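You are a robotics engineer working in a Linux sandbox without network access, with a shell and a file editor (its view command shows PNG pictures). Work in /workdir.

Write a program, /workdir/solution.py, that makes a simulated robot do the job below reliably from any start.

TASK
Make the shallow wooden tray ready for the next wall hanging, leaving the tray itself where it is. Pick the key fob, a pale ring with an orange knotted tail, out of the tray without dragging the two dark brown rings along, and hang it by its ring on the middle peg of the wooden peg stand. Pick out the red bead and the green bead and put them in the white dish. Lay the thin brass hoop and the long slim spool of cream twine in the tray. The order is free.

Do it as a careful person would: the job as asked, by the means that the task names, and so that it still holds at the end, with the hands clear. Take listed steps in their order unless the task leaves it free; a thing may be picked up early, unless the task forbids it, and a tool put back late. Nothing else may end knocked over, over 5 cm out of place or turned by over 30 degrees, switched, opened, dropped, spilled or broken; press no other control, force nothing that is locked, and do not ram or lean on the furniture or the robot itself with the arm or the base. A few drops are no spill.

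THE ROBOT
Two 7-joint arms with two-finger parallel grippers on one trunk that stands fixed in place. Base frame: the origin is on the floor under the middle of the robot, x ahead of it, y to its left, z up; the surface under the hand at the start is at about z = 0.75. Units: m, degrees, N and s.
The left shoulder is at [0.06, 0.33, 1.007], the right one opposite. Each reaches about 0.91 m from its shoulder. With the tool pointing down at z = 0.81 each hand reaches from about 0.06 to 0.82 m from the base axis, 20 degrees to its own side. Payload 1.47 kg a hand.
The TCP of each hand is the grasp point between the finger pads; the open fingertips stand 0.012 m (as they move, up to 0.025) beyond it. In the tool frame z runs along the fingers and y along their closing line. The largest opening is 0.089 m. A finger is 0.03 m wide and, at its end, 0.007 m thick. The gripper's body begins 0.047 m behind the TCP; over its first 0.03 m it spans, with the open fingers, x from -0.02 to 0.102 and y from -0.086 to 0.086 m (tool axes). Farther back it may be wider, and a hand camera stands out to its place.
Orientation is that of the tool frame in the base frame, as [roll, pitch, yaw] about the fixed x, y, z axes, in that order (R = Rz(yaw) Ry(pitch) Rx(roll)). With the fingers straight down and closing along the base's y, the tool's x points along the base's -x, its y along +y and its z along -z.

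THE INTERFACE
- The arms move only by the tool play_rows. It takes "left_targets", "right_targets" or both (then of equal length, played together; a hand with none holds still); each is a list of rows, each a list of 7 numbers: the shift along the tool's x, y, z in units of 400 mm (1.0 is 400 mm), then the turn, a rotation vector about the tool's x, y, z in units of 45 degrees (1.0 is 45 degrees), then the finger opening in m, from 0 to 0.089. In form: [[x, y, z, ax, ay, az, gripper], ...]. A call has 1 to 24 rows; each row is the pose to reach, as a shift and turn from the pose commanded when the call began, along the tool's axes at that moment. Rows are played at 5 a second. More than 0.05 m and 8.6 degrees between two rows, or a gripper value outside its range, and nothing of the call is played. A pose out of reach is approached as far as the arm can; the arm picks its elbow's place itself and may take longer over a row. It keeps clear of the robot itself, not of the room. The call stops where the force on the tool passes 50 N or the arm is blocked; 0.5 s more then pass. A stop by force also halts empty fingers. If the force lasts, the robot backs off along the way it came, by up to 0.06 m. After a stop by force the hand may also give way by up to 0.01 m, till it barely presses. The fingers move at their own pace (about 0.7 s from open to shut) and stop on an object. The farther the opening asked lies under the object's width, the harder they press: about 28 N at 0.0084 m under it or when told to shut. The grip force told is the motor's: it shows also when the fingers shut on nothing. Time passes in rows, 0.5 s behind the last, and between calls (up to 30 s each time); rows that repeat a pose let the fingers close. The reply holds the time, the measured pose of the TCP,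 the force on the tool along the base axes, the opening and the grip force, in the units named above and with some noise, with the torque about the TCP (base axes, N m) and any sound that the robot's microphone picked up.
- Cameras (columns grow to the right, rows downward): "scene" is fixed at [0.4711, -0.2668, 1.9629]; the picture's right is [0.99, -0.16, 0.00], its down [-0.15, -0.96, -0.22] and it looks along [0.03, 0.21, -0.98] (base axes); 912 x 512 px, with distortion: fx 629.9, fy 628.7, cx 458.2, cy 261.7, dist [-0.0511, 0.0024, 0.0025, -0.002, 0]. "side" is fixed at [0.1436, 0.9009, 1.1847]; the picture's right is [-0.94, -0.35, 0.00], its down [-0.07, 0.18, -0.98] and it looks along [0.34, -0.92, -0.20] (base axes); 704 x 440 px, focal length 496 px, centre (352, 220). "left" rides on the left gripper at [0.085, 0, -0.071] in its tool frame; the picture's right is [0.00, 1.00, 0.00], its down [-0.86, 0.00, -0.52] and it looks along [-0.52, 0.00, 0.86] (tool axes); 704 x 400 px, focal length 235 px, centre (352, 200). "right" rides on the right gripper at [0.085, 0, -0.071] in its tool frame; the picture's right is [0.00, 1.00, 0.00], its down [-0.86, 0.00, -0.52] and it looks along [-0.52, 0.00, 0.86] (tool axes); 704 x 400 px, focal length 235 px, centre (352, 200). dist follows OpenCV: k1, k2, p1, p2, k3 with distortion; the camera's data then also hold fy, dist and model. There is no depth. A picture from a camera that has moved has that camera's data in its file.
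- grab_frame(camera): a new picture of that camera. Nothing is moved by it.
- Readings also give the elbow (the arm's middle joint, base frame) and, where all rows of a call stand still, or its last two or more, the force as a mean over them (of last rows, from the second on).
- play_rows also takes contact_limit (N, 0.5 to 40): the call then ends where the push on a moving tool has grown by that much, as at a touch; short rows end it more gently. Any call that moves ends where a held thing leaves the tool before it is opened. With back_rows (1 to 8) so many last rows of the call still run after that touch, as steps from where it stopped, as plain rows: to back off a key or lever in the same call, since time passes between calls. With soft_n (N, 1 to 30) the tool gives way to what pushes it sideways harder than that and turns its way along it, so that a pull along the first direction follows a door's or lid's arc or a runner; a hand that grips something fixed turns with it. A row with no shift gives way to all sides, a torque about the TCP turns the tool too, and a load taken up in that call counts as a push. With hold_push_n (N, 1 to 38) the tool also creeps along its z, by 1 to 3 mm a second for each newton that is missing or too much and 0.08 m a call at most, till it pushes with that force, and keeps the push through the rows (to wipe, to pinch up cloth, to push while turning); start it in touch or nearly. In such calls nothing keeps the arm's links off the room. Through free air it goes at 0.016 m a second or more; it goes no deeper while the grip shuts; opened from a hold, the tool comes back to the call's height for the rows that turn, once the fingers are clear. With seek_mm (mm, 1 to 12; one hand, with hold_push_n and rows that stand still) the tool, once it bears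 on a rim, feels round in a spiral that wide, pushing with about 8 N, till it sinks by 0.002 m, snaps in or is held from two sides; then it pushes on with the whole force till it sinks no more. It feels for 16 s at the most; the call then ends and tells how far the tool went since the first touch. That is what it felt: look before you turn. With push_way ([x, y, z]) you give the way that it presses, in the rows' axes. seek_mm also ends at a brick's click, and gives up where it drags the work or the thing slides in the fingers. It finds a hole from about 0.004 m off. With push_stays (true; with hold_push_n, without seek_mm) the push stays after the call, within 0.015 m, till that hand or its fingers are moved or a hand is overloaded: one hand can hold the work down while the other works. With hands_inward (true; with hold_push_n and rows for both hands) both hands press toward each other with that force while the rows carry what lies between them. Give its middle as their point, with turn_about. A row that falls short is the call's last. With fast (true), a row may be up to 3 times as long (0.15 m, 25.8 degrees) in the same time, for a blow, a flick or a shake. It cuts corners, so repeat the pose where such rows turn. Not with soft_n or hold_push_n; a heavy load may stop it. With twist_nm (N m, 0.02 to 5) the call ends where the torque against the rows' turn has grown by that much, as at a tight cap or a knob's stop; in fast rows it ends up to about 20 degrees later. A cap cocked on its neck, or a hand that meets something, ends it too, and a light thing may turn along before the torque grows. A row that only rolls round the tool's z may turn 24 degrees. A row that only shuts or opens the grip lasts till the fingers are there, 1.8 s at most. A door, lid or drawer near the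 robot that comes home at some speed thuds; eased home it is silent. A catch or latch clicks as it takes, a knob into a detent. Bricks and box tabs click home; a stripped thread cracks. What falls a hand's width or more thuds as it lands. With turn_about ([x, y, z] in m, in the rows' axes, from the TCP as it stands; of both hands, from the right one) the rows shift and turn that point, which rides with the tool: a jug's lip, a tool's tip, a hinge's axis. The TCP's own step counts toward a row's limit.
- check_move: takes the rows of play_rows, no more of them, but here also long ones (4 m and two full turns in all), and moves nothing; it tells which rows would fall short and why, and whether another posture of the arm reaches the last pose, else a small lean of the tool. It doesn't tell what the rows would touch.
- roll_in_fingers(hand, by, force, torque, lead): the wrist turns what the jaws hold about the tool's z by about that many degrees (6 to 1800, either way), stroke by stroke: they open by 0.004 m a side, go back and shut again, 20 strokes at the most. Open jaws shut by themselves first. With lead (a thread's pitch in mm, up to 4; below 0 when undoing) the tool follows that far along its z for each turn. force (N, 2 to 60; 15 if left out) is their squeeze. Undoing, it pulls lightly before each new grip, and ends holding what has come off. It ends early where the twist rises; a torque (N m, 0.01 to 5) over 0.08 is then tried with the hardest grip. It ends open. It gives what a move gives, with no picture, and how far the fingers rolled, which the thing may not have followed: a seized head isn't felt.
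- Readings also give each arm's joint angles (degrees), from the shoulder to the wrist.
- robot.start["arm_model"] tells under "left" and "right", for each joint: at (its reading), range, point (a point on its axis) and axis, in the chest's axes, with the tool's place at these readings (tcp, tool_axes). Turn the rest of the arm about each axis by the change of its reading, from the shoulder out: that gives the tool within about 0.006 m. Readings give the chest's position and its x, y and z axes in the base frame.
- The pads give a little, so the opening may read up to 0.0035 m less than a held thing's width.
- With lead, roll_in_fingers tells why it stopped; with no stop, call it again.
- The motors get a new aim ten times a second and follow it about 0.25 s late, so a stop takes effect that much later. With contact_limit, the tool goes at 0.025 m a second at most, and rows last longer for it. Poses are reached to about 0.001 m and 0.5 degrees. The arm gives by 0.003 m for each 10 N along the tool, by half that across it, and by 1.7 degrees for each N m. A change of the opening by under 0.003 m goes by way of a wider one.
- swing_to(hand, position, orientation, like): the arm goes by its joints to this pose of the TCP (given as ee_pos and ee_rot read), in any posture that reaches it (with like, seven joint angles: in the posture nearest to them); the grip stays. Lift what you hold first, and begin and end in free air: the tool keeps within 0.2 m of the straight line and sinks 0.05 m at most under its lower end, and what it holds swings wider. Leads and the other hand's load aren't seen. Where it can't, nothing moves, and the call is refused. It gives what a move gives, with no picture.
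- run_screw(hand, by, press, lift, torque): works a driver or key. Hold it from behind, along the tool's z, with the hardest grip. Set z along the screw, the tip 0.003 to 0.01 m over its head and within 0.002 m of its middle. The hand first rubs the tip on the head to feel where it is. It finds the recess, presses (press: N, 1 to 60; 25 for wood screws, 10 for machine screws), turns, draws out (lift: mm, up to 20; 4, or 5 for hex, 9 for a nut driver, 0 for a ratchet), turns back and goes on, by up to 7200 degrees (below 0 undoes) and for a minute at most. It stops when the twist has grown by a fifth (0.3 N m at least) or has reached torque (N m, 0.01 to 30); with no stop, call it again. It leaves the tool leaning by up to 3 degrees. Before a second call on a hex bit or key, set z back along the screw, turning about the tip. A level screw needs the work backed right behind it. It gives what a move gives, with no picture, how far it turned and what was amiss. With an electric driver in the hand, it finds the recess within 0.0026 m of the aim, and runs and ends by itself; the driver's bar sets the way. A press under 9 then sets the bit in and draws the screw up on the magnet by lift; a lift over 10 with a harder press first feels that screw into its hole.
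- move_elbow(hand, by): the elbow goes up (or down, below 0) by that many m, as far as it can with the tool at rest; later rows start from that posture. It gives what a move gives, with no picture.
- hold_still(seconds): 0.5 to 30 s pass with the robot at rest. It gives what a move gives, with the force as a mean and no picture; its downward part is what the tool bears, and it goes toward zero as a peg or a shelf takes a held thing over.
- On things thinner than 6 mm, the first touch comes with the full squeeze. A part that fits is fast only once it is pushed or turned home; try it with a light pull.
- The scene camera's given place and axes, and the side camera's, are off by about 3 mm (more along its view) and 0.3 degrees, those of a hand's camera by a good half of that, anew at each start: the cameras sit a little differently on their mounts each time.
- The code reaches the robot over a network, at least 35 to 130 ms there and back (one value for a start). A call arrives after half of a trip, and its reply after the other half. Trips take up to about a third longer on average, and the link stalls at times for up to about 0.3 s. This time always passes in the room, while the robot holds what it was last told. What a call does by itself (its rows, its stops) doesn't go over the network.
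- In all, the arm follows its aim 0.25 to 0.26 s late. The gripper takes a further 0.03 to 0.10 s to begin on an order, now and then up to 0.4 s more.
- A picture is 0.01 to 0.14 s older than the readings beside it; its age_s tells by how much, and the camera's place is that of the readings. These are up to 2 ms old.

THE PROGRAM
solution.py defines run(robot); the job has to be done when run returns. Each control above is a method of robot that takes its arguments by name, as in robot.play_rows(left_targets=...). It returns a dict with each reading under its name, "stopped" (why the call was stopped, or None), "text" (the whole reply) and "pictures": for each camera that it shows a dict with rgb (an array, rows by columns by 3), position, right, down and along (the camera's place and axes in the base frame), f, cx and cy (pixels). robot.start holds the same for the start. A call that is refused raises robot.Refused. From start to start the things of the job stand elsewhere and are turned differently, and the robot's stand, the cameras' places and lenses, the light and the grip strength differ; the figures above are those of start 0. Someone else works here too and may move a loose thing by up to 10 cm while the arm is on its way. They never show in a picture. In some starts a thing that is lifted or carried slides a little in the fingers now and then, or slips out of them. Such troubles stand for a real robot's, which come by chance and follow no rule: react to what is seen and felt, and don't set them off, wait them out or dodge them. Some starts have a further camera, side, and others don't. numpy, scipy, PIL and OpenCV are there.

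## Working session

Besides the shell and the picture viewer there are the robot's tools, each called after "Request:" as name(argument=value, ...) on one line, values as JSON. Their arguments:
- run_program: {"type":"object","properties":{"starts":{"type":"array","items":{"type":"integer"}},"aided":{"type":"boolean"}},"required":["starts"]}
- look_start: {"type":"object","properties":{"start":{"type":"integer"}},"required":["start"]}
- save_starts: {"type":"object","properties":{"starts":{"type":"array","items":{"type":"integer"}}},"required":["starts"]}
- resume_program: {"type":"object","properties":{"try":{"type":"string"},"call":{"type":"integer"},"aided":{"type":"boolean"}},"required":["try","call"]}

Start 0 reads:
t: 0.0
left_ee_pos: [0.3661, 0.1388, 1.2503]
left_ee_rot: [-180.0, 0.0, 180.0]
left_force: [-0.7, -0.3, 0.6]
left_moment: [0.02, 0.0, 0.0]
left_width: 0.0889
left_grip_force: 0.0
left_joint angles: [55.3, -12.7, -18.1, 81.3, -4.2, 110.7, -143.9]
left_elbow: [0.0646, 0.351, 1.3013]
right_ee_pos: [0.3026, -0.1054, 1.2519]
right_ee_rot: [180.0, -0.1, -180.0]
right_force: [0.8, -0.4, 0.1]
right_moment: [-0.03, -0.02, -0.01]
right_width: 0.089
right_grip_force: 0.0
right_joint angles: [39.7, -17.2, 2.1, 86.0, 0.8, 111.3, -137.9]
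right_elbow: [0.0316, -0.3541, 1.3026]
chest position: [-0.0001, -0.0, 1.0069]
chest axes: [[1.0, 0.0, 0.0], [0.0, 1.0, 0.0], [0.0, 0.0, 1.0]]
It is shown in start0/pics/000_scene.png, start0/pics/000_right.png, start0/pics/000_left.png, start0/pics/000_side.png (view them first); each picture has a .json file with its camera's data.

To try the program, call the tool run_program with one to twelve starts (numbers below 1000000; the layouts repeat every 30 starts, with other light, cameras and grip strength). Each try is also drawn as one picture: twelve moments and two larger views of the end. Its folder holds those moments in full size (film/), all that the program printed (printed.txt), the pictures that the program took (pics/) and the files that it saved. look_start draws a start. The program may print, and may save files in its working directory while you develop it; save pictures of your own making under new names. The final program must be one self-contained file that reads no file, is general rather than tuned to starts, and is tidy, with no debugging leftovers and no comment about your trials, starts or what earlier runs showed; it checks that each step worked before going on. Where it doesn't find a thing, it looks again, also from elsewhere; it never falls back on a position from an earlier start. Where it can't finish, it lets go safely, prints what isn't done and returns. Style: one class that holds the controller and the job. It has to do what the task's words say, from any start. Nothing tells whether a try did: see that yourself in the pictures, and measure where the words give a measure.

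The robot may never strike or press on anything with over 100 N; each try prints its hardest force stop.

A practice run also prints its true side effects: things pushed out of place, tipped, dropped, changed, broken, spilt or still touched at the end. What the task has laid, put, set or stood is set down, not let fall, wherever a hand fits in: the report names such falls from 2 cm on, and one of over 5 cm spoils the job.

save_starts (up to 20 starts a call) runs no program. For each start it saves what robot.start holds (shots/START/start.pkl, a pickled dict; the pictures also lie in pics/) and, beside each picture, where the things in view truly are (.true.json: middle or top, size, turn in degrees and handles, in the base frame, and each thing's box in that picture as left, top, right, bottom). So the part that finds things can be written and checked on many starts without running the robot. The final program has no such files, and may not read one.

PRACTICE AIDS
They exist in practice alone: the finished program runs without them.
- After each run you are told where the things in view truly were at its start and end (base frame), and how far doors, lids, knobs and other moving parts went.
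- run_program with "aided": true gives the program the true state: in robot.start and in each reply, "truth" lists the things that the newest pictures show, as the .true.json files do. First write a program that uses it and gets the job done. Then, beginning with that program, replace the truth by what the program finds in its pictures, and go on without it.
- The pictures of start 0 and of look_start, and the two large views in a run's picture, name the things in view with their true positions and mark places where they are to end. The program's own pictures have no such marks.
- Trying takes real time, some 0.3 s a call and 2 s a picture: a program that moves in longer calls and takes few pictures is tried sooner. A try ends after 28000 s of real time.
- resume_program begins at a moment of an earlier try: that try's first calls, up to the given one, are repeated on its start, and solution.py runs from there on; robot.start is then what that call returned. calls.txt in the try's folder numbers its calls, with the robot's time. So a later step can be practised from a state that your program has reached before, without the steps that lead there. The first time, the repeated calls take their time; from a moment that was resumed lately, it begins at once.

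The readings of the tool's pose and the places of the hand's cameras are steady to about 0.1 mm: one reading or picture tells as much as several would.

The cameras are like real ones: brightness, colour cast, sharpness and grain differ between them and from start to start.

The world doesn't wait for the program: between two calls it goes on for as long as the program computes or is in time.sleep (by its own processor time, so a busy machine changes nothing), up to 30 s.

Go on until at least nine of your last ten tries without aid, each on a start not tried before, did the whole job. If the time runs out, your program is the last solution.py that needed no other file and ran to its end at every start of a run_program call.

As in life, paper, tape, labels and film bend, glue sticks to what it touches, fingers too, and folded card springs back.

```bash
cd /workdir; ls -laR . | head -50; nproc; free -g; python3 -V; python3 -c "import cv2, scipy, numpy; print(cv2.__version__, scipy.__version__, numpy.__version__)"
```

```text
.:
total 16
drwxr-xr-x  4 agent agent 4096 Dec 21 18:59 .
drwxr-xr-x 22 root  root  4096 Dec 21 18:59 ..
drwxr-xr-x  2 agent agent 4096 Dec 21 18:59 pics
drwxr-xr-x  3 agent agent 4096 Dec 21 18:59 start0

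./pics:
total 8
drwxr-xr-x 2 agent agent 4096 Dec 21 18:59 .
drwxr-xr-x 4 agent agent 4096 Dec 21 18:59 ..

./start0:
total 12
drwxr-xr-x 3 agent agent 4096 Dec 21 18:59 .
drwxr-xr-x 4 agent agent 4096 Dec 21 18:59 ..
drwxr-xr-x 2 agent agent 4096 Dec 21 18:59 pics

./start0/pics:
total 1880
drwxr-xr-x 2 agent agent   4096 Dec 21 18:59 .
drwxr-xr-x 3 agent agent   4096 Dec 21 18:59 ..
-rw-r--r-- 1 agent agent    193 Jan  1  1970 000_left.json
-rw-r--r-- 1 agent agent 410909 Jan  1  1970 000_left.png
-rw-r--r-- 1 agent agent    196 Jan  1  1970 000_right.json
-rw-r--r-- 1 agent agent 411896 Jan  1  1970 000_right.png
-rw-r--r-- 1 agent agent    276 Jan  1  1970 000_scene.json
-rw-r--r-- 1 agent agent 660508 Jan  1  1970 000_scene.png
-rw-r--r-- 1 agent agent    199 Jan  1  1970 000_side.json
-rw-r--r-- 1 agent agent 408770 Jan  1  1970 000_side.png
2
               total        used        free      shared  buff/cache   available
Mem:               3           0           3           0           0           3
Swap:              0           0           0
Python 3.13.15
4.12.0 1.16.1 2.3.5
```

View /workdir/start0/pics/000_scene.png

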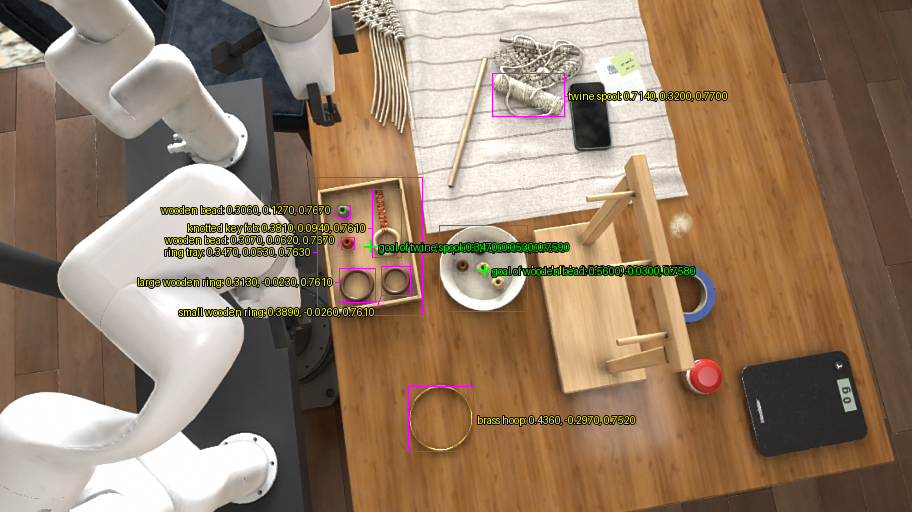

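View /workdir/start0/pics/000_right.png

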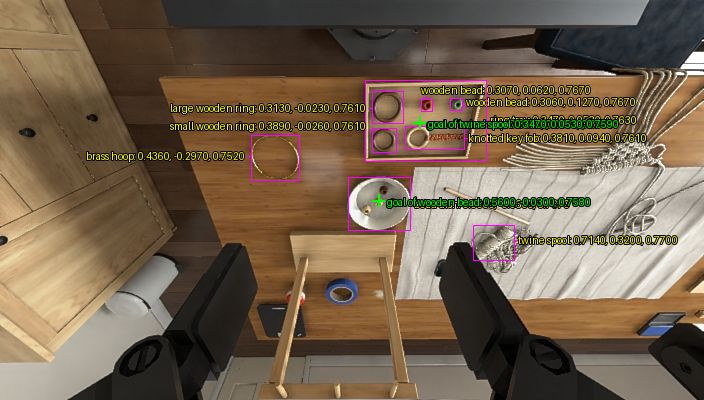

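View /workdir/start0/pics/000_left.png

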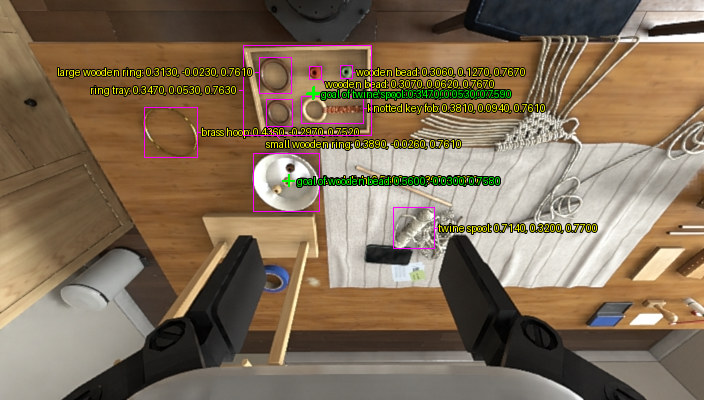

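View /workdir/start0/pics/000_side.png

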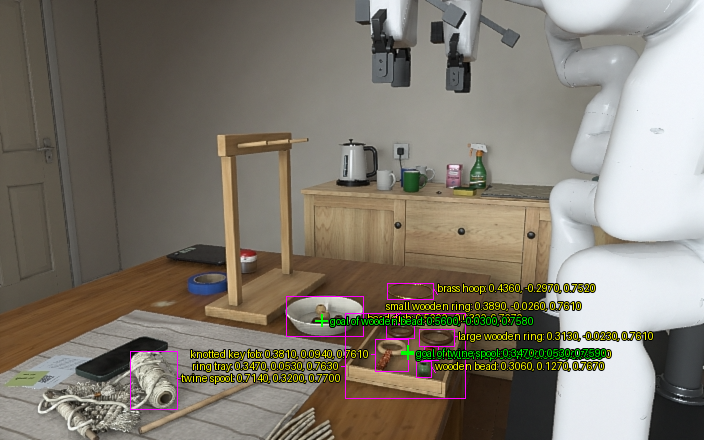

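Request:
save_starts(starts=[0,1,2,3,4,5,6,7,8,9,10,11,12,13,14,15,16,17,18,19])

```text
shots/0: start.pkl, pics/000_scene.true.json, pics/000_right.true.json, pics/000_left.true.json, pics/000_side.true.json
shots/1: start.pkl, pics/000_scene.true.json, pics/000_right.true.json, pics/000_left.true.json, pics/000_side.true.json
shots/2: start.pkl, pics/000_scene.true.json, pics/000_right.true.json, pics/000_left.true.json, pics/000_side.true.json
shots/3: start.pkl, pics/000_scene.true.json, pics/000_right.true.json, pics/000_left.true.json, pics/000_side.true.json
shots/4: start.pkl, pics/000_scene.true.json, pics/000_right.true.json, pics/000_left.true.json, pics/000_side.true.json
shots/5: start.pkl, pics/000_scene.true.json, pics/000_right.true.json, pics/000_left.true.json, pics/000_side.true.json
shots/6: start.pkl, pics/000_scene.true.json, pics/000_right.true.json, pics/000_left.true.json, pics/000_side.true.json
shots/7: start.pkl, pics/000_scene.true.json, pics/000_right.true.json, pics/000_left.true.json, pics/000_side.true.json
shots/8: start.pkl, pics/000_scene.true.json, pics/000_right.true.json, pics/000_left.true.json, pics/000_side.true.json
shots/9: start.pkl, pics/000_scene.true.json, pics/000_right.true.json, pics/000_left.true.json, pics/000_side.true.json
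shots/10: start.pkl, pics/000_scene.true.json, pics/000_right.true.json, pics/000_left.true.json, pics/000_side.true.json
shots/11: start.pkl, pics/000_scene.true.json, pics/000_right.true.json, pics/000_left.true.json, pics/000_side.true.json
shots/12: start.pkl, pics/000_scene.true.json, pics/000_right.true.json, pics/000_left.true.json, pics/000_side.true.json
shots/13: start.pkl, pics/000_scene.true.json, pics/000_right.true.json, pics/000_left.true.json, pics/000_side.true.json
shots/14: start.pkl, pics/000_scene.true.json, pics/000_right.true.json, pics/000_left.true.json, pics/000_side.true.json
shots/15: start.pkl, pics/000_scene.true.json, pics/000_right.true.json, pics/000_left.true.json, pics/000_side.true.json
shots/16: start.pkl, pics/000_scene.true.json, pics/000_right.true.json, pics/000_left.true.json, pics/000_side.true.json
shots/17: start.pkl, pics/000_scene.true.json, pics/000_right.true.json, pics/000_left.true.json, pics/000_side.true.json
shots/18: start.pkl, pics/000_scene.true.json, pics/000_right.true.json, pics/000_left.true.json, pics/000_side.true.json
shots/19: start.pkl, pics/000_scene.true.json, pics/000_right.true.json, pics/000_left.true.json, pics/000_side.true.json
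```

```bash
cd /workdir; cat start0/pics/*.json; ls -R shots | head -40
```

```text
{"position": [0.2808, 0.1393, 1.3206], "right": [-0.0003, 1.0, 0.0005], "down": [0.8551, -0.0, 0.5184], "along": [0.5184, 0.0006, -0.8551], "f": 234.9, "cx": 352.0, "cy": 200.0, "age_s": 0.036}{"position": [0.2175, -0.1059, 1.3226], "right": [0.0001, 1.0, 0.0016], "down": [0.8559, -0.0009, 0.5171], "along": [0.5171, 0.0012, -0.8559], "f": 234.9, "cx": 352.0, "cy": 200.0, "age_s": 0.024}{"position": [0.4711, -0.2668, 1.9629], "right": [0.9877, -0.1565, 0.0], "down": [-0.1528, -0.9644, -0.2159], "along": [0.0338, 0.2132, -0.9764], "f": 629.9, "cx": 458.2, "cy": 261.7, "fy": 628.7, "dist": [-0.0511, 0.0024, 0.0025, -0.002, 0], "model": "radial", "age_s": 0.05}{"position": [0.1436, 0.9009, 1.1847], "right": [-0.9369, -0.3495, 0.0], "down": [-0.0683, 0.1832, -0.9807], "along": [0.3427, -0.9189, -0.1956], "f": 495.8, "cx": 352.0, "cy": 220.0, "age_s": 0.021}shots:
0
1
10
11
12
13
14
15
16
17
18
19
2
3
4
5
6
7
8
9

shots/0:
pics
start.pkl

shots/0/pics:
000_left.json
000_left.png
000_left.true.json
000_right.json
000_right.png
000_right.true.json
000_scene.json
000_scene.png
000_scene.true.json
000_side.json
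000_side.png
000_side.true.json
```

Request:
save_starts(starts=[20,21,22,23,24,25,26,27,28,29,30,31,32,33,34,35,36,37,38,39])

```text
shots/20: start.pkl, pics/000_scene.true.json, pics/000_right.true.json, pics/000_left.true.json, pics/000_side.true.json
shots/21: start.pkl, pics/000_scene.true.json, pics/000_right.true.json, pics/000_left.true.json, pics/000_side.true.json
shots/22: start.pkl, pics/000_scene.true.json, pics/000_right.true.json, pics/000_left.true.json, pics/000_side.true.json
shots/23: start.pkl, pics/000_scene.true.json, pics/000_right.true.json, pics/000_left.true.json, pics/000_side.true.json
shots/24: start.pkl, pics/000_scene.true.json, pics/000_right.true.json, pics/000_left.true.json, pics/000_side.true.json
shots/25: start.pkl, pics/000_scene.true.json, pics/000_right.true.json, pics/000_left.true.json, pics/000_side.true.json
shots/26: start.pkl, pics/000_scene.true.json, pics/000_right.true.json, pics/000_left.true.json, pics/000_side.true.json
shots/27: start.pkl, pics/000_scene.true.json, pics/000_right.true.json, pics/000_left.true.json, pics/000_side.true.json
shots/28: start.pkl, pics/000_scene.true.json, pics/000_right.true.json, pics/000_left.true.json, pics/000_side.true.json
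shots/29: start.pkl, pics/000_scene.true.json, pics/000_right.true.json, pics/000_left.true.json, pics/000_side.true.json
shots/30: start.pkl, pics/000_scene.true.json, pics/000_right.true.json, pics/000_left.true.json, pics/000_side.true.json
shots/31: start.pkl, pics/000_scene.true.json, pics/000_right.true.json, pics/000_left.true.json, pics/000_side.true.json
shots/32: start.pkl, pics/000_scene.true.json, pics/000_right.true.json, pics/000_left.true.json, pics/000_side.true.json
shots/33: start.pkl, pics/000_scene.true.json, pics/000_right.true.json, pics/000_left.true.json, pics/000_side.true.json
shots/34: start.pkl, pics/000_scene.true.json, pics/000_right.true.json, pics/000_left.true.json, pics/000_side.true.json
shots/35: start.pkl, pics/000_scene.true.json, pics/000_right.true.json, pics/000_left.true.json, pics/000_side.true.json
shots/36: start.pkl, pics/000_scene.true.json, pics/000_right.true.json, pics/000_left.true.json, pics/000_side.true.json
shots/37: start.pkl, pics/000_scene.true.json, pics/000_right.true.json, pics/000_left.true.json, pics/000_side.true.json
shots/38: start.pkl, pics/000_scene.true.json, pics/000_right.true.json, pics/000_left.true.json, pics/000_side.true.json
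shots/39: start.pkl, pics/000_scene.true.json, pics/000_right.true.json, pics/000_left.true.json, pics/000_side.true.json
```

```bash
cd /workdir; cat shots/0/pics/000_scene.true.json; echo; cat shots/0/pics/000_right.true.json; echo;  cat shots/0/pics/000_side.true.json; python3 -c "
import pickle
d=pickle.load(open('shots/0/start.pkl','rb'))
for k,v in d.items():
    if k=='pictures':
        for c,p in v.items(): print(c,{a:(b if a!='rgb' else b.shape) for a,b in p.items()})
    else: print(k,v)
"
```

```text
{"time_s": 0.0, "things": [{"name": "knotted key fob", "centre": [0.381, 0.094, 0.761], "size": [0.063, 0.142, 0.014], "yaw": -179.0, "tilt": 1, "foot_top_z": [0.753, 0.768], "box": [372, 189, 401, 257]}, {"name": "middle peg", "top": [0.725, -0.13, 1.138], "size": [0.01, 0.066], "yaw": -90.0}, {"name": "wooden bead", "centre": [0.307, 0.062, 0.767], "size": [0.024, 0.024, 0.022], "yaw": 91.0, "tilt": 0, "foot_top_z": [0.756, 0.777], "box": [341, 237, 354, 249]}, {"name": "bead dish", "centre": [0.56, -0.03, 0.767], "size": [0.168, 0.164, 0.033], "yaw": 90.0, "tilt": 0, "foot_top_z": [0.75, 0.783], "box": [439, 225, 527, 311]}, {"name": "wooden bead", "centre": [0.306, 0.127, 0.767], "size": [0.024, 0.024, 0.022], "yaw": 91.0, "tilt": 0, "foot_top_z": [0.756, 0.777], "box": [337, 205, 350, 218]}, {"name": "brass hoop", "centre": [0.436, -0.297, 0.752], "size": [0.124, 0.124, 0.006], "yaw": -6.0, "tilt": 0, "foot_top_z": [0.749, 0.755], "box": [408, 386, 473, 451]}, {"name": "ring tray", "top": [0.347, 0.053, 0.755], "size": [0.23, 0.15], "yaw": 91.0}, {"name": "twine spool", "centre": [0.714, 0.32, 0.77], "size": [0.038, 0.038, 0.151], "yaw": -124.0, "tilt": 90, "foot_top_z": [0.751, 0.79], "box": [492, 73, 564, 116]}, {"name": "ring tray", "centre": [0.347, 0.053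, 0.763], "size": [0.25, 0.17, 0.026], "yaw": 91.0, "tilt": 0, "foot_top_z": [0.75, 0.776], "box": [317, 177, 422, 315]}, {"name": "small wooden ring", "centre": [0.389, -0.026, 0.761], "size": [0.063, 0.063, 0.014], "yaw": 91.0, "tilt": 0, "foot_top_z": [0.754, 0.768], "box": [381, 266, 410, 295]}, {"name": "large wooden ring", "centre": [0.313, -0.023, 0.761], "size": [0.073, 0.073, 0.014], "yaw": 91.0, "tilt": 0, "foot_top_z": [0.754, 0.768], "box": [339, 268, 375, 302]}]}
{"time_s": 0.0, "things": [{"name": "knotted key fob", "centre": [0.381, 0.094, 0.761], "size": [0.063, 0.142, 0.014], "yaw": -179.0, "tilt": 1, "foot_top_z": [0.753, 0.768], "box": [405, 126, 464, 149]}, {"name": "middle peg", "top": [0.725, -0.13, 1.138], "size": [0.01, 0.066], "yaw": -90.0}, {"name": "wooden bead", "centre": [0.307, 0.062, 0.767], "size": [0.024, 0.024, 0.022], "yaw": 91.0, "tilt": 0, "foot_top_z": [0.756, 0.777], "box": [421, 99, 432, 111]}, {"name": "bead dish", "centre": [0.56, -0.03, 0.767], "size": [0.168, 0.164, 0.033], "yaw": 90.0, "tilt": 0, "foot_top_z": [0.75, 0.783], "box": [348, 177, 410, 230]}, {"name": "wooden bead", "centre": [0.306, 0.127, 0.767], "size": [0.024, 0.024, 0.022], "yaw": 91.0, "tilt": 0, "foot_top_z": [0.756, 0.777], "box": [450, 98, 462, 110]}, {"name": "brass hoop", "centre": [0.436, -0.297, 0.752], "size": [0.124, 0.124, 0.006], "yaw": -6.0, "tilt": 0, "foot_top_z": [0.749, 0.755], "box": [251, 135, 299, 180]}, {"name": "ring tray", "top": [0.347, 0.053, 0.755], "size": [0.23, 0.15], "yaw": 91.0}, {"name": "twine spool", "centre": [0.714, 0.32, 0.77], "size": [0.038, 0.038, 0.151], "yaw": -124.0, "tilt": 90, "foot_top_z": [0.751, 0.79], "box": [473, 225, 514, 260]}, {"name": "ring tray", "centre": [0.347, 0.053, 0.763], "size": [0.25, 0.17, 0.026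], "yaw": 91.0, "tilt": 0, "foot_top_z": [0.75, 0.776], "box": [365, 80, 486, 161]}, {"name": "small wooden ring", "centre": [0.389, -0.026, 0.761], "size": [0.063, 0.063, 0.014], "yaw": 91.0, "tilt": 0, "foot_top_z": [0.754, 0.768], "box": [372, 128, 396, 152]}, {"name": "large wooden ring", "centre": [0.313, -0.023, 0.761], "size": [0.073, 0.073, 0.014], "yaw": 91.0, "tilt": 0, "foot_top_z": [0.754, 0.768], "box": [372, 91, 403, 123]}]}
{"time_s": 0.0, "things": [{"name": "knotted key fob", "centre": [0.381, 0.094, 0.761], "size": [0.063, 0.142, 0.014], "yaw": -179.0, "tilt": 1, "foot_top_z": [0.753, 0.768], "box": [375, 339, 408, 371]}, {"name": "middle peg", "top": [0.725, -0.13, 1.138], "size": [0.01, 0.066], "yaw": -90.0}, {"name": "wooden bead", "centre": [0.307, 0.062, 0.767], "size": [0.024, 0.024, 0.022], "yaw": 91.0, "tilt": 0, "foot_top_z": [0.756, 0.777], "box": [424, 346, 438, 360]}, {"name": "bead dish", "centre": [0.56, -0.03, 0.767], "size": [0.168, 0.164, 0.033], "yaw": 90.0, "tilt": 0, "foot_top_z": [0.75, 0.783], "box": [286, 296, 363, 336]}, {"name": "wooden bead", "centre": [0.306, 0.127, 0.767], "size": [0.024, 0.024, 0.022], "yaw": 91.0, "tilt": 0, "foot_top_z": [0.756, 0.777], "box": [416, 361, 431, 377]}, {"name": "brass hoop", "centre": [0.436, -0.297, 0.752], "size": [0.124, 0.124, 0.006], "yaw": -6.0, "tilt": 0, "foot_top_z": [0.749, 0.755], "box": [387, 283, 433, 299]}, {"name": "ring tray", "top": [0.347, 0.053, 0.755], "size": [0.23, 0.15], "yaw": 91.0}, {"name": "twine spool", "centre": [0.714, 0.32, 0.77], "size": [0.038, 0.038, 0.151], "yaw": -124.0, "tilt": 90, "foot_top_z": [0.751, 0.79], "box": [130, 351, 177, 409]}, {"name": "ring tray", "centre": [0.347, 0.053, 0.763], "size": [0.25, 0.17, 0.026], "yaw": 91.0, "tilt": 0, "foot_top_z":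 [0.75, 0.776], "box": [345, 313, 465, 398]}, {"name": "small wooden ring", "centre": [0.389, -0.026, 0.761], "size": [0.063, 0.063, 0.014], "yaw": 91.0, "tilt": 0, "foot_top_z": [0.754, 0.768], "box": [386, 324, 414, 338]}, {"name": "large wooden ring", "centre": [0.313, -0.023, 0.761], "size": [0.073, 0.073, 0.014], "yaw": 91.0, "tilt": 0, "foot_top_z": [0.754, 0.768], "box": [419, 329, 454, 346]}]}stopped None
text t: 0.0
left_ee_pos: [0.3661, 0.1388, 1.2503]
left_ee_rot: [-180.0, 0.0, 180.0]
left_force: [-0.7, -0.3, 0.6]
left_moment: [0.02, 0.0, 0.0]
left_width: 0.0889
left_grip_force: 0.0
left_joint angles: [55.3, -12.7, -18.1, 81.3, -4.2, 110.7, -143.9]
left_elbow: [0.0646, 0.351, 1.3013]
right_ee_pos: [0.3026, -0.1054, 1.2519]
right_ee_rot: [180.0, -0.1, -180.0]
right_force: [0.8, -0.4, 0.1]
right_moment: [-0.03, -0.02, -0.01]
right_width: 0.089
right_grip_force: 0.0
right_joint angles: [39.7, -17.2, 2.1, 86.0, 0.8, 111.3, -137.9]
right_elbow: [0.0316, -0.3541, 1.3026]
chest position: [-0.0001, -0.0, 1.0069]
chest axes: [[1.0, 0.0, 0.0], [0.0, 1.0, 0.0], [0.0, 0.0, 1.0]]
t 0.0
left_ee_pos [0.3661, 0.1388, 1.2503]
left_ee_rot [-180.0, 0.0, 180.0]
left_force [-0.7, -0.3, 0.6]
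left_moment [0.02, 0.0, 0.0]
left_width 0.0889
left_grip_force 0.0
left_joint angles [55.3, -12.7, -18.1, 81.3, -4.2, 110.7, -143.9]
left_elbow [0.0646, 0.351, 1.3013]
right_ee_pos [0.3026, -0.1054, 1.2519]
right_ee_rot [180.0, -0.1, -180.0]
right_force [0.8, -0.4, 0.1]
right_moment [-0.03, -0.02, -0.01]
right_width 0.089
right_grip_force 0.0
right_joint angles [39.7, -17.2, 2.1, 86.0, 0.8, 111.3, -137.9]
right_elbow [0.0316, -0.3541, 1.3026]
chest position [-0.0001, -0.0, 1.0069]
chest axes [[1.0, 0.0, 0.0], [0.0, 1.0, 0.0], [0.0, 0.0, 1.0]]
scene {'position': array([ 0.4711, -0.2668,  1.9629]), 'right': array([ 0.9877, -0.1565,  0.    ]), 'down': array([-0.1528, -0.9644, -0.2159]), 'along': array([ 0.0338,  0.2132, -0.9764]), 'f': 629.9, 'cx': 458.2, 'cy': 261.7, 'fy': 628.7, 'dist': array([-0.0511,  0.0024,  0.0025, -0.002 ,  0.    ]), 'model': 'radial', 'age_s': 0.05, 'rgb': (512, 912, 3)}
right {'position': array([ 0.2175, -0.1059,  1.3226]), 'right': array([1.0e-04, 1.0e+00, 1.6e-03]), 'down': array([ 0.8559, -0.0009,  0.5171]), 'along': array([ 0.5171,  0.0012, -0.8559]), 'f': 234.9, 'cx': 352.0, 'cy': 200.0, 'age_s': 0.024, 'rgb': (400, 704, 3)}
left {'position': array([0.2808, 0.1393, 1.3206]), 'right': array([-3.e-04,  1.e+00,  5.e-04]), 'down': array([ 0.8551, -0.    ,  0.5184]), 'along': array([ 5.184e-01,  6.000e-04, -8.551e-01]), 'f': 234.9, 'cx': 352.0, 'cy': 200.0, 'age_s': 0.036, 'rgb': (400, 704, 3)}
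side {'position': array([0.1436, 0.9009, 1.1847]), 'right': array([-0.9369, -0.3495,  0.    ]), 'down': array([-0.0683,  0.1832, -0.9807]), 'along': array([ 0.3427, -0.9189, -0.1956]), 'f': 495.8, 'cx': 352.0, 'cy': 220.0, 'age_s': 0.021, 'rgb': (440, 704, 3)}
arm_model {'left': {'at': [55.34, -12.65, -18.14, 81.33, -4.18, 110.67, -143.86], 'range': [[-175.0, 175.0], [-116.0, 118.0], [-175.0, 175.0], [-3.0, 181.0], [-175.0, 175.0], [-95.0, 178.0], [-175.0, 175.0]], 'point': [[0.06, 0.33, 0.0], [0.06, 0.33, 0.0], [0.0235, 0.3828, 0.2859], [0.0646, 0.352, 0.2968], [0.3047, 0.1837, 0.49], [0.3047, 0.1837, 0.49], [0.3661, 0.1389, 0.393]], 'axis': [[0.0, 0.0, -1.0], [0.8226, 0.5686, 0.0], [0.1245, -0.1802, -0.9757], [0.6089, 0.7903, -0.0682], [-0.7556, 0.5518, -0.3529], [0.5897, 0.8076, 0.0], [0.0, 0.0, 1.0]], 'slides': [False, False, False, False, False, False, False], 'tcp': [0.3661, 0.1389, 0.2432], 'tool_axes': [[-1.0, 0.0, 0.0], [0.0, 1.0, 0.0], [0.0, 0.0, -1.0]]}, 'right': {'at': [39.7, -17.23, 2.15, 85.97, 0.75, 111.25, -137.94], 'range': [[-175.0, 175.0], [-116.0, 118.0], [-175.0, 175.0], [-3.0, 181.0], [-175.0, 175.0], [-95.0, 178.0], [-175.0, 175.0]], 'point': [[0.06, -0.33, 0.0], [0.06, -0.33, 0.0], [-0.0068, -0.3854, 0.2799], [0.0305, -0.3519, 0.2954], [0.2463, -0.1564, 0.4917], [0.2463, -0.1564, 0.4917], [0.3026, -0.1055, 0.3947]], 'axis': [[0.0, 0.0, 1.0], [-0.6388, 0.7694, 0.0], [-0.2279, -0.1892, 0.9551], [-0.6659, 0.746, -0.0111], [0.6926, 0.6237, 0.3624], [-0.6695, 0.7428, 0.0012], [-0.0009, 0.0008, -1.0]], 'slides': [False, False, False, False, False, False, False], 'tcp': [0.3025, -0.1054, 0.2449], 'tool_axes': [[-1.0, 0.0006, 0.0009], [0.0006, 1.0, 0.0008], [-0.0009, 0.0008, -1.0]]}}
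```

```bash
cd /workdir; mkdir -p dev; cat > dev/mont.py <<'E'
import sys, cv2, numpy as np
def mont(paths, out, cols=2, scale=1.0, labels=None):
    ims=[]
    for i,p in enumerate(paths):
        im=cv2.imread(p) if isinstance(p,str) else p
        if im is None: continue
        if scale!=1: im=cv2.resize(im,None,fx=scale,fy=scale,interpolation=cv2.INTER_AREA if scale<1 else cv2.INTER_CUBIC)
        im=im.copy()
        lab=labels[i] if labels else (p if isinstance(p,str) else str(i))
        cv2.putText(im,str(lab),(4,14),0,0.5,(0,255,255),1)
        ims.append(im)
    H=max(i.shape[0] for i in ims); W=max(i.shape[1] for i in ims)
    rows=(len(ims)+cols-1)//cols
    M=np.zeros((rows*H,cols*W,3),np.uint8)
    for k,im in enumerate(ims):
        M[(k//cols)*H:(k//cols)*H+im.shape[0],(k%cols)*W:(k%cols)*W+im.shape[1]]=im
    cv2.imwrite(out,M)
if __name__=='__main__':
    mont(sys.argv[4:],sys.argv[1],int(sys.argv[2]),float(sys.argv[3]))
E
python3 dev/mont.py dev/m1.png 2 1 shots/{0,1,2,3,4,5}/pics/000_scene.png
python3 - <<'E'
import json,glob,pickle
for s in range(40):
    d=pickle.load(open(f'/workdir/shots/{s}/start.pkl','rb'))
    T={}
    for f in glob.glob(f'/workdir/shots/{s}/pics/*.true.json'):
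        for t in json.load(open(f))['things']:
            T[(t['name'],tuple(t.get('centre',t.get('top'))))]=t
    print(s,list(d['pictures']),d['left_ee_pos'],d['right_ee_pos'],d['chest position'], d['pictures']['scene']['position'])
    if s<8:
      for k,t in sorted(T.items()): print('    ',t['name'],t.get('centre',t.get('top')),t['size'],t['yaw'],t.get('tilt'),t.get('foot_top_z'))
E
```

```text
0 ['scene', 'right', 'left', 'side'] [0.3661, 0.1388, 1.2503] [0.3026, -0.1054, 1.2519] [-0.0001, -0.0, 1.0069] [ 0.4711 -0.2668  1.9629]
     bead dish [0.56, -0.03, 0.767] [0.168, 0.164, 0.033] 90.0 0 [0.75, 0.783]
     brass hoop [0.436, -0.297, 0.752] [0.124, 0.124, 0.006] -6.0 0 [0.749, 0.755]
     knotted key fob [0.381, 0.094, 0.761] [0.063, 0.142, 0.014] -179.0 1 [0.753, 0.768]
     large wooden ring [0.313, -0.023, 0.761] [0.073, 0.073, 0.014] 91.0 0 [0.754, 0.768]
     middle peg [0.725, -0.13, 1.138] [0.01, 0.066] -90.0 None None
     ring tray [0.347, 0.053, 0.755] [0.23, 0.15] 91.0 None None
     ring tray [0.347, 0.053, 0.763] [0.25, 0.17, 0.026] 91.0 0 [0.75, 0.776]
     small wooden ring [0.389, -0.026, 0.761] [0.063, 0.063, 0.014] 91.0 0 [0.754, 0.768]
     twine spool [0.714, 0.32, 0.77] [0.038, 0.038, 0.151] -124.0 90 [0.751, 0.79]
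     wooden bead [0.306, 0.127, 0.767] [0.024, 0.024, 0.022] 91.0 0 [0.756, 0.777]
     wooden bead [0.307, 0.062, 0.767] [0.024, 0.024, 0.022] 91.0 0 [0.756, 0.777]
1 ['scene', 'right', 'left', 'side'] [0.2935, 0.1281, 1.3103] [0.3531, -0.169, 1.2448] [-0.0002, 0.0001, 1.0071] [0.694  0.1058 1.9745]
     bead dish [0.56, -0.03, 0.767] [0.168, 0.164, 0.033] 90.0 0 [0.75, 0.783]
     brass hoop [0.418, -0.328, 0.752] [0.124, 0.124, 0.006] -94.0 0 [0.749, 0.755]
     knotted key fob [0.328, -0.038, 0.761] [0.063, 0.142, 0.014] 4.0 1 [0.753, 0.768]
     large wooden ring [0.39, 0.081, 0.761] [0.073, 0.073, 0.014] -86.0 0 [0.754, 0.768]
     middle peg [0.725, -0.13, 1.138] [0.01, 0.066] -90.0 None None
     ring tray [0.36, 0.004, 0.755] [0.23, 0.15] -86.0 None None
     ring tray [0.36, 0.004, 0.763] [0.25, 0.17, 0.026] -86.0 0 [0.75, 0.776]
     small wooden ring [0.315, 0.081, 0.761] [0.063, 0.063, 0.014] -86.0 0 [0.754, 0.768]
     twine spool [0.714, 0.32, 0.77] [0.038, 0.038, 0.151] -124.0 90 [0.751, 0.79]
     wooden bead [0.401, -0.003, 0.767] [0.024, 0.024, 0.022] -86.0 0 [0.756, 0.777]
     wooden bead [0.405, -0.068, 0.767] [0.024, 0.024, 0.022] -86.0 0 [0.756, 0.777]
2 ['scene', 'right', 'left', 'side'] [0.3547, 0.1661, 1.2508] [0.359, -0.1564, 1.2094] [0.0001, 0.0001, 1.007] [7.7630e-01 5.0000e-04 1.9619e+00]
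     bead dish [0.56, -0.03, 0.767] [0.168, 0.164, 0.033] 90.0 0 [0.75, 0.783]
     brass hoop [0.329, -0.338, 0.752] [0.124, 0.124, 0.006] -113.0 0 [0.749, 0.755]
     knotted key fob [0.323, 0.063, 0.761] [0.063, 0.142, 0.014] 0.0 1 [0.753, 0.768]
     large wooden ring [0.393, 0.178, 0.761] [0.073, 0.073, 0.014] -90.0 0 [0.754, 0.768]
     middle peg [0.725, -0.13, 1.138] [0.01, 0.066] -90.0 None None
     ring tray [0.358, 0.103, 0.755] [0.23, 0.15] -90.0 None None
     ring tray [0.358, 0.103, 0.763] [0.25, 0.17, 0.026] -90.0 0 [0.75, 0.776]
     small wooden ring [0.318, 0.183, 0.761] [0.063, 0.063, 0.014] -90.0 0 [0.754, 0.768]
     twine spool [0.714, 0.32, 0.77] [0.038, 0.038, 0.151] -124.0 90 [0.751, 0.79]
     wooden bead [0.398, 0.028, 0.767] [0.024, 0.024, 0.022] -90.0 0 [0.756, 0.777]
     wooden bead [0.398, 0.093, 0.767] [0.024, 0.024, 0.022] -90.0 0 [0.756, 0.777]
3 ['scene', 'right', 'left', 'side'] [0.3635, 0.1457, 1.2096] [0.3426, -0.1892, 1.2693] [0.0, -0.0001, 1.0072] [ 0.5359 -0.0879  1.9862]
     bead dish [0.61, -0.08, 0.767] [0.168, 0.164, 0.033] 90.0 0 [0.75, 0.783]
     brass hoop [0.385, -0.264, 0.752] [0.124, 0.124, 0.006] -66.0 0 [0.749, 0.755]
     knotted key fob [0.455, 0.06, 0.761] [0.063, 0.142, 0.014] -180.0 1 [0.753, 0.768]
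     large wooden ring [0.385, -0.055, 0.761] [0.073, 0.073, 0.014] 90.0 0 [0.754, 0.768]
     middle peg [0.775, -0.18, 1.138] [0.01, 0.066] -90.0 None None
     ring tray [0.42, 0.02, 0.755] [0.23, 0.15] 90.0 None None
     ring tray [0.42, 0.02, 0.763] [0.25, 0.17, 0.026] 90.0 0 [0.75, 0.776]
     small wooden ring [0.46, -0.06, 0.761] [0.063, 0.063, 0.014] 90.0 0 [0.754, 0.768]
     twine spool [0.764, 0.27, 0.77] [0.038, 0.038, 0.151] -124.0 90 [0.751, 0.79]
     wooden bead [0.38, 0.03, 0.767] [0.024, 0.024, 0.022] 90.0 0 [0.756, 0.777]
     wooden bead [0.38, 0.095, 0.767] [0.024, 0.024, 0.022] 90.0 0 [0.756, 0.777]
4 ['scene', 'right', 'left', 'side'] [0.2934, 0.1288, 1.2983] [0.308, -0.0878, 1.2931] [-0.0001, 0.0002, 1.007] [0.6353 0.071  1.9629]
     bead dish [0.51, -0.03, 0.767] [0.168, 0.164, 0.033] 90.0 0 [0.75, 0.783]
     brass hoop [0.389, -0.274, 0.752] [0.124, 0.124, 0.006] 122.0 0 [0.749, 0.755]
     knotted key fob [0.355, 0.11, 0.761] [0.063, 0.142, 0.014] 180.0 1 [0.753, 0.768]
     large wooden ring [0.285, -0.005, 0.761] [0.073, 0.073, 0.014] 90.0 0 [0.754, 0.768]
     middle peg [0.675, -0.13, 1.138] [0.01, 0.066] -90.0 None None
     ring tray [0.32, 0.07, 0.755] [0.23, 0.15] 90.0 None None
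     ring tray [0.32, 0.07, 0.763] [0.25, 0.17, 0.026] 90.0 0 [0.75, 0.776]
     small wooden ring [0.36, -0.01, 0.761] [0.063, 0.063, 0.014] 90.0 0 [0.754, 0.768]
     twine spool [0.664, 0.32, 0.77] [0.038, 0.038, 0.151] -124.0 90 [0.751, 0.79]
     wooden bead [0.28, 0.08, 0.767] [0.024, 0.024, 0.022] 90.0 0 [0.756, 0.777]
     wooden bead [0.28, 0.145, 0.767] [0.024, 0.024, 0.022] 90.0 0 [0.756, 0.777]
5 ['scene', 'right', 'left', 'side'] [0.3846, 0.0745, 1.2094] [0.3401, -0.1944, 1.2094] [-0.0, -0.0, 1.007] [ 0.4    -0.1542  1.9938]
     bead dish [0.56, -0.08, 0.767] [0.168, 0.164, 0.033] 90.0 0 [0.75, 0.783]
     brass hoop [0.349, -0.265, 0.752] [0.124, 0.124, 0.006] -11.0 0 [0.749, 0.755]
     knotted key fob [0.288, -0.076, 0.761] [0.063, 0.142, 0.014] -1.0 1 [0.753, 0.768]
     large wooden ring [0.359, 0.038, 0.761] [0.073, 0.073, 0.014] -91.0 0 [0.754, 0.768]
     middle peg [0.725, -0.18, 1.138] [0.01, 0.066] -90.0 None None
     ring tray [0.323, -0.037, 0.755] [0.23, 0.15] -91.0 None None
     ring tray [0.323, -0.037, 0.763] [0.25, 0.17, 0.026] -91.0 0 [0.75, 0.776]
     small wooden ring [0.284, 0.044, 0.761] [0.063, 0.063, 0.014] -91.0 0 [0.754, 0.768]
     twine spool [0.714, 0.27, 0.77] [0.038, 0.038, 0.151] -124.0 90 [0.751, 0.79]
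     wooden bead [0.362, -0.112, 0.767] [0.024, 0.024, 0.022] -91.0 0 [0.756, 0.777]
     wooden bead [0.363, -0.047, 0.767] [0.024, 0.024, 0.022] -91.0 0 [0.756, 0.777]
6 ['scene', 'right', 'left', 'side'] [0.3831, 0.0816, 1.2093] [0.2677, -0.1763, 1.3222] [-0.0001, -0.0, 1.007] [ 0.3623 -0.2168  1.9907]
     bead dish [0.61, -0.13, 0.767] [0.168, 0.164, 0.033] 90.0 0 [0.75, 0.783]
     brass hoop [0.439, -0.343, 0.752] [0.124, 0.124, 0.006] -137.0 0 [0.749, 0.755]
     knotted key fob [0.361, -0.051, 0.761] [0.063, 0.142, 0.014] 13.0 1 [0.753, 0.768]
     large wooden ring [0.405, 0.076, 0.761] [0.073, 0.073, 0.014] -77.0 0 [0.754, 0.768]
     middle peg [0.775, -0.23, 1.138] [0.01, 0.066] -90.0 None None
     ring tray [0.387, -0.005, 0.755] [0.23, 0.15] -77.0 None None
     ring tray [0.387, -0.005, 0.763] [0.25, 0.17, 0.026] -77.0 0 [0.75, 0.776]
     small wooden ring [0.331, 0.065, 0.761] [0.063, 0.063, 0.014] -77.0 0 [0.754, 0.768]
     twine spool [0.764, 0.22, 0.77] [0.038, 0.038, 0.151] -124.0 90 [0.751, 0.79]
     wooden bead [0.428, -0.006, 0.767] [0.024, 0.024, 0.022] -77.0 0 [0.756, 0.777]
     wooden bead [0.442, -0.069, 0.767] [0.024, 0.024, 0.022] -77.0 0 [0.756, 0.777]
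7 ['scene', 'right', 'left', 'side'] [0.3754, 0.1114, 1.2095] [0.2654, -0.1794, 1.3321] [0.0001, 0.0001, 1.0069] [0.6324 0.1025 1.9684]
     bead dish [0.61, -0.13, 0.767] [0.168, 0.164, 0.033] 90.0 0 [0.75, 0.783]
     brass hoop [0.407, -0.394, 0.752] [0.124, 0.124, 0.006] 3.0 0 [0.749, 0.755]
     knotted key fob [0.447, 0.032, 0.761] [0.063, 0.142, 0.014] 171.0 1 [0.753, 0.768]
     large wooden ring [0.36, -0.071, 0.761] [0.073, 0.073, 0.014] 81.0 0 [0.754, 0.768]
     middle peg [0.775, -0.23, 1.138] [0.01, 0.066] -90.0 None None
     ring tray [0.406, -0.002, 0.755] [0.23, 0.15] 81.0 None None
     ring tray [0.406, -0.002, 0.763] [0.25, 0.17, 0.026] 81.0 0 [0.75, 0.776]
     small wooden ring [0.433, -0.087, 0.761] [0.063, 0.063, 0.014] 81.0 0 [0.754, 0.768]
     twine spool [0.764, 0.22, 0.77] [0.038, 0.038, 0.151] -124.0 90 [0.751, 0.79]
     wooden bead [0.368, 0.014, 0.767] [0.024, 0.024, 0.022] 81.0 0 [0.756, 0.777]
     wooden bead [0.378, 0.078, 0.767] [0.024, 0.024, 0.022] 81.0 0 [0.756, 0.777]
8 ['scene', 'right', 'left', 'side'] [0.365, 0.1423, 1.2093] [0.2884, -0.1397, 1.3013] [-0.0001, 0.0001, 1.007] [ 0.6543 -0.2305  1.9933]
9 ['scene', 'right', 'left', 'side'] [0.3748, 0.1137, 1.2093] [0.332, -0.2074, 1.2519] [-0.0001, -0.0, 1.0071] [ 0.7906 -0.0538  1.9257]
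10 ['scene', 'right', 'left', 'side'] [0.3351, 0.2026, 1.2543] [0.3081, -0.0882, 1.2632] [0.0, -0.0001, 1.007] [ 0.8378 -0.0164  1.9062]
11 ['scene', 'right', 'left', 'side'] [0.3745, 0.1141, 1.2093] [0.3509, -0.1743, 1.2306] [0.0001, -0.0, 1.0069] [ 0.6374 -0.2407  1.9308]
12 ['scene', 'right', 'left', 'side'] [0.3042, 0.1005, 1.2527] [0.2919, -0.1316, 1.2951] [-0.0, 0.0, 1.0069] [ 0.7599 -0.1092  1.9547]
13 ['scene', 'right', 'left', 'side'] [0.3086, 0.0856, 1.2587] [0.294, -0.1276, 1.2705] [0.0, -0.0001, 1.0071] [0.7604 0.0732 2.3083]
14 ['scene', 'right', 'left', 'side'] [0.375, 0.1129, 1.2094] [0.3639, -0.1443, 1.2094] [-0.0002, -0.0001, 1.007] [ 1.117  -0.0448  1.7434]
15 ['scene', 'right', 'left', 'side'] [0.3649, 0.1418, 1.2373] [0.35, -0.1755, 1.2522] [0.0, 0.0, 1.007] [0.5447 0.178  1.9744]
16 ['scene', 'right', 'left', 'side'] [0.3093, 0.0834, 1.2837] [0.3584, -0.1569, 1.2097] [0.0001, 0.0001, 1.007] [0.6691 0.1859 1.9377]
17 ['scene', 'right', 'left', 'side'] [0.3085, 0.0866, 1.2787] [0.3389, -0.196, 1.2714] [0.0001, -0.0, 1.007] [ 0.597  -0.3584  1.9171]
18 ['scene', 'right', 'left', 'side'] [0.3702, 0.1275, 1.2433] [0.3454, -0.185, 1.2725] [-0.0001, 0.0, 1.0071] [ 0.5202 -0.1442  2.006 ]
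19 ['scene', 'right', 'left', 'side'] [0.301, 0.1099, 1.2645] [0.2896, -0.1373, 1.303] [0.0002, 0.0001, 1.0071] [ 0.598 -0.171  1.961]
20 ['scene', 'right', 'left', 'side'] [0.3367, 0.2009, 1.2388] [0.3021, -0.106, 1.2549] [-0.0, -0.0001, 1.007] [0.5616 0.0936 1.988 ]
21 ['scene', 'right', 'left', 'side'] [0.3064, 0.094, 1.2634] [0.3495, -0.1765, 1.2486] [0.0001, 0.0001, 1.007] [ 0.5174 -0.292   1.9813]
22 ['scene', 'right', 'left', 'side'] [0.3668, 0.137, 1.2483] [0.3575, -0.16, 1.2091] [0.0001, -0.0, 1.0069] [ 0.547  -0.0806  2.0021]
23 ['scene', 'right', 'left', 'side'] [0.2799, 0.1559, 1.2875] [0.3108, -0.0778, 1.2451] [0.0001, 0.0, 1.0071] [ 0.3579 -0.0962  1.9781]
24 ['scene', 'right', 'left', 'side'] [0.295, 0.1247, 1.2785] [0.2979, -0.1175, 1.2908] [0.0001, 0.0, 1.0069] [ 0.5583 -0.2548  1.9444]
25 ['scene', 'right', 'left', 'side'] [0.2808, 0.1541, 1.3036] [0.3635, -0.146, 1.2093] [-0.0, -0.0, 1.0071] [ 0.5852 -0.7089  1.737 ]
26 ['scene', 'right', 'left', 'side'] [0.3172, 0.046, 1.2777] [0.2688, -0.1742, 1.3175] [-0.0, -0.0, 1.007] [ 0.7013 -0.0301  1.9515]
27 ['scene', 'right', 'left', 'side'] [0.3024, 0.1064, 1.3023] [0.2974, -0.1194, 1.2858] [-0.0002, 0.0, 1.0068] [ 0.8072 -0.0461  1.9194]
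28 ['scene', 'right', 'left', 'side'] [0.3765, 0.1077, 1.2097] [0.3474, -0.1808, 1.2369] [-0.0, 0.0002, 1.007] [ 0.5881 -0.3392  1.9869]
29 ['scene', 'right', 'left', 'side'] [0.3704, 0.1269, 1.2439] [0.3546, -0.1659, 1.2093] [0.0002, -0.0001, 1.0071] [0.0832 0.7733 1.2643]
30 ['scene', 'right', 'left', 'side'] [0.302, 0.1069, 1.2703] [0.3648, -0.1425, 1.2094] [0.0, 0.0001, 1.007] [ 0.5361 -0.2223  1.9707]
31 ['scene', 'right', 'left', 'side'] [0.2983, 0.1167, 1.2797] [0.2732, -0.1671, 1.3011] [0.0002, -0.0001, 1.0072] [ 0.6577 -0.1136  1.985 ]
32 ['scene', 'right', 'left', 'side'] [0.292, 0.1321, 1.299] [0.3064, -0.0933, 1.2583] [0.0001, 0.0001, 1.0072] [ 0.5223 -0.2073  2.0029]
33 ['scene', 'right', 'left', 'side'] [0.3051, 0.0982, 1.2853] [0.3555, -0.1644, 1.2495] [0.0001, -0.0, 1.007] [0.3994 0.1751 1.9685]
34 ['scene', 'right', 'left', 'side'] [0.3558, 0.1636, 1.2419] [0.3697, -0.1297, 1.2495] [0.0001, -0.0001, 1.007] [0.5356 0.0196 1.9845]
35 ['scene', 'right', 'left', 'side'] [0.3094, 0.0837, 1.2502] [0.3401, -0.1938, 1.2552] [0.0, 0.0001, 1.007] [ 0.6056 -0.2921  1.941 ]
36 ['scene', 'right', 'left', 'side'] [0.3083, 0.0861, 1.2835] [0.3497, -0.1767, 1.2426] [0.0001, -0.0001, 1.0071] [ 0.5561 -0.0319  2.0032]
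37 ['scene', 'right', 'left', 'side'] [0.3085, 0.0866, 1.2652] [0.3533, -0.1688, 1.2302] [0.0001, -0.0002, 1.007] [ 0.6883 -0.3367  1.9455]
38 ['scene', 'right', 'left', 'side'] [0.3124, 0.0715, 1.2418] [0.2722, -0.169, 1.287] [-0.0001, -0.0, 1.007] [ 0.6603 -0.3421  1.9672]
39 ['scene', 'right', 'left', 'side'] [0.3722, 0.1218, 1.2092] [0.2819, -0.1519, 1.3164] [-0.0001, 0.0001, 1.0069] [ 0.9815 -0.4393  1.7062]
```

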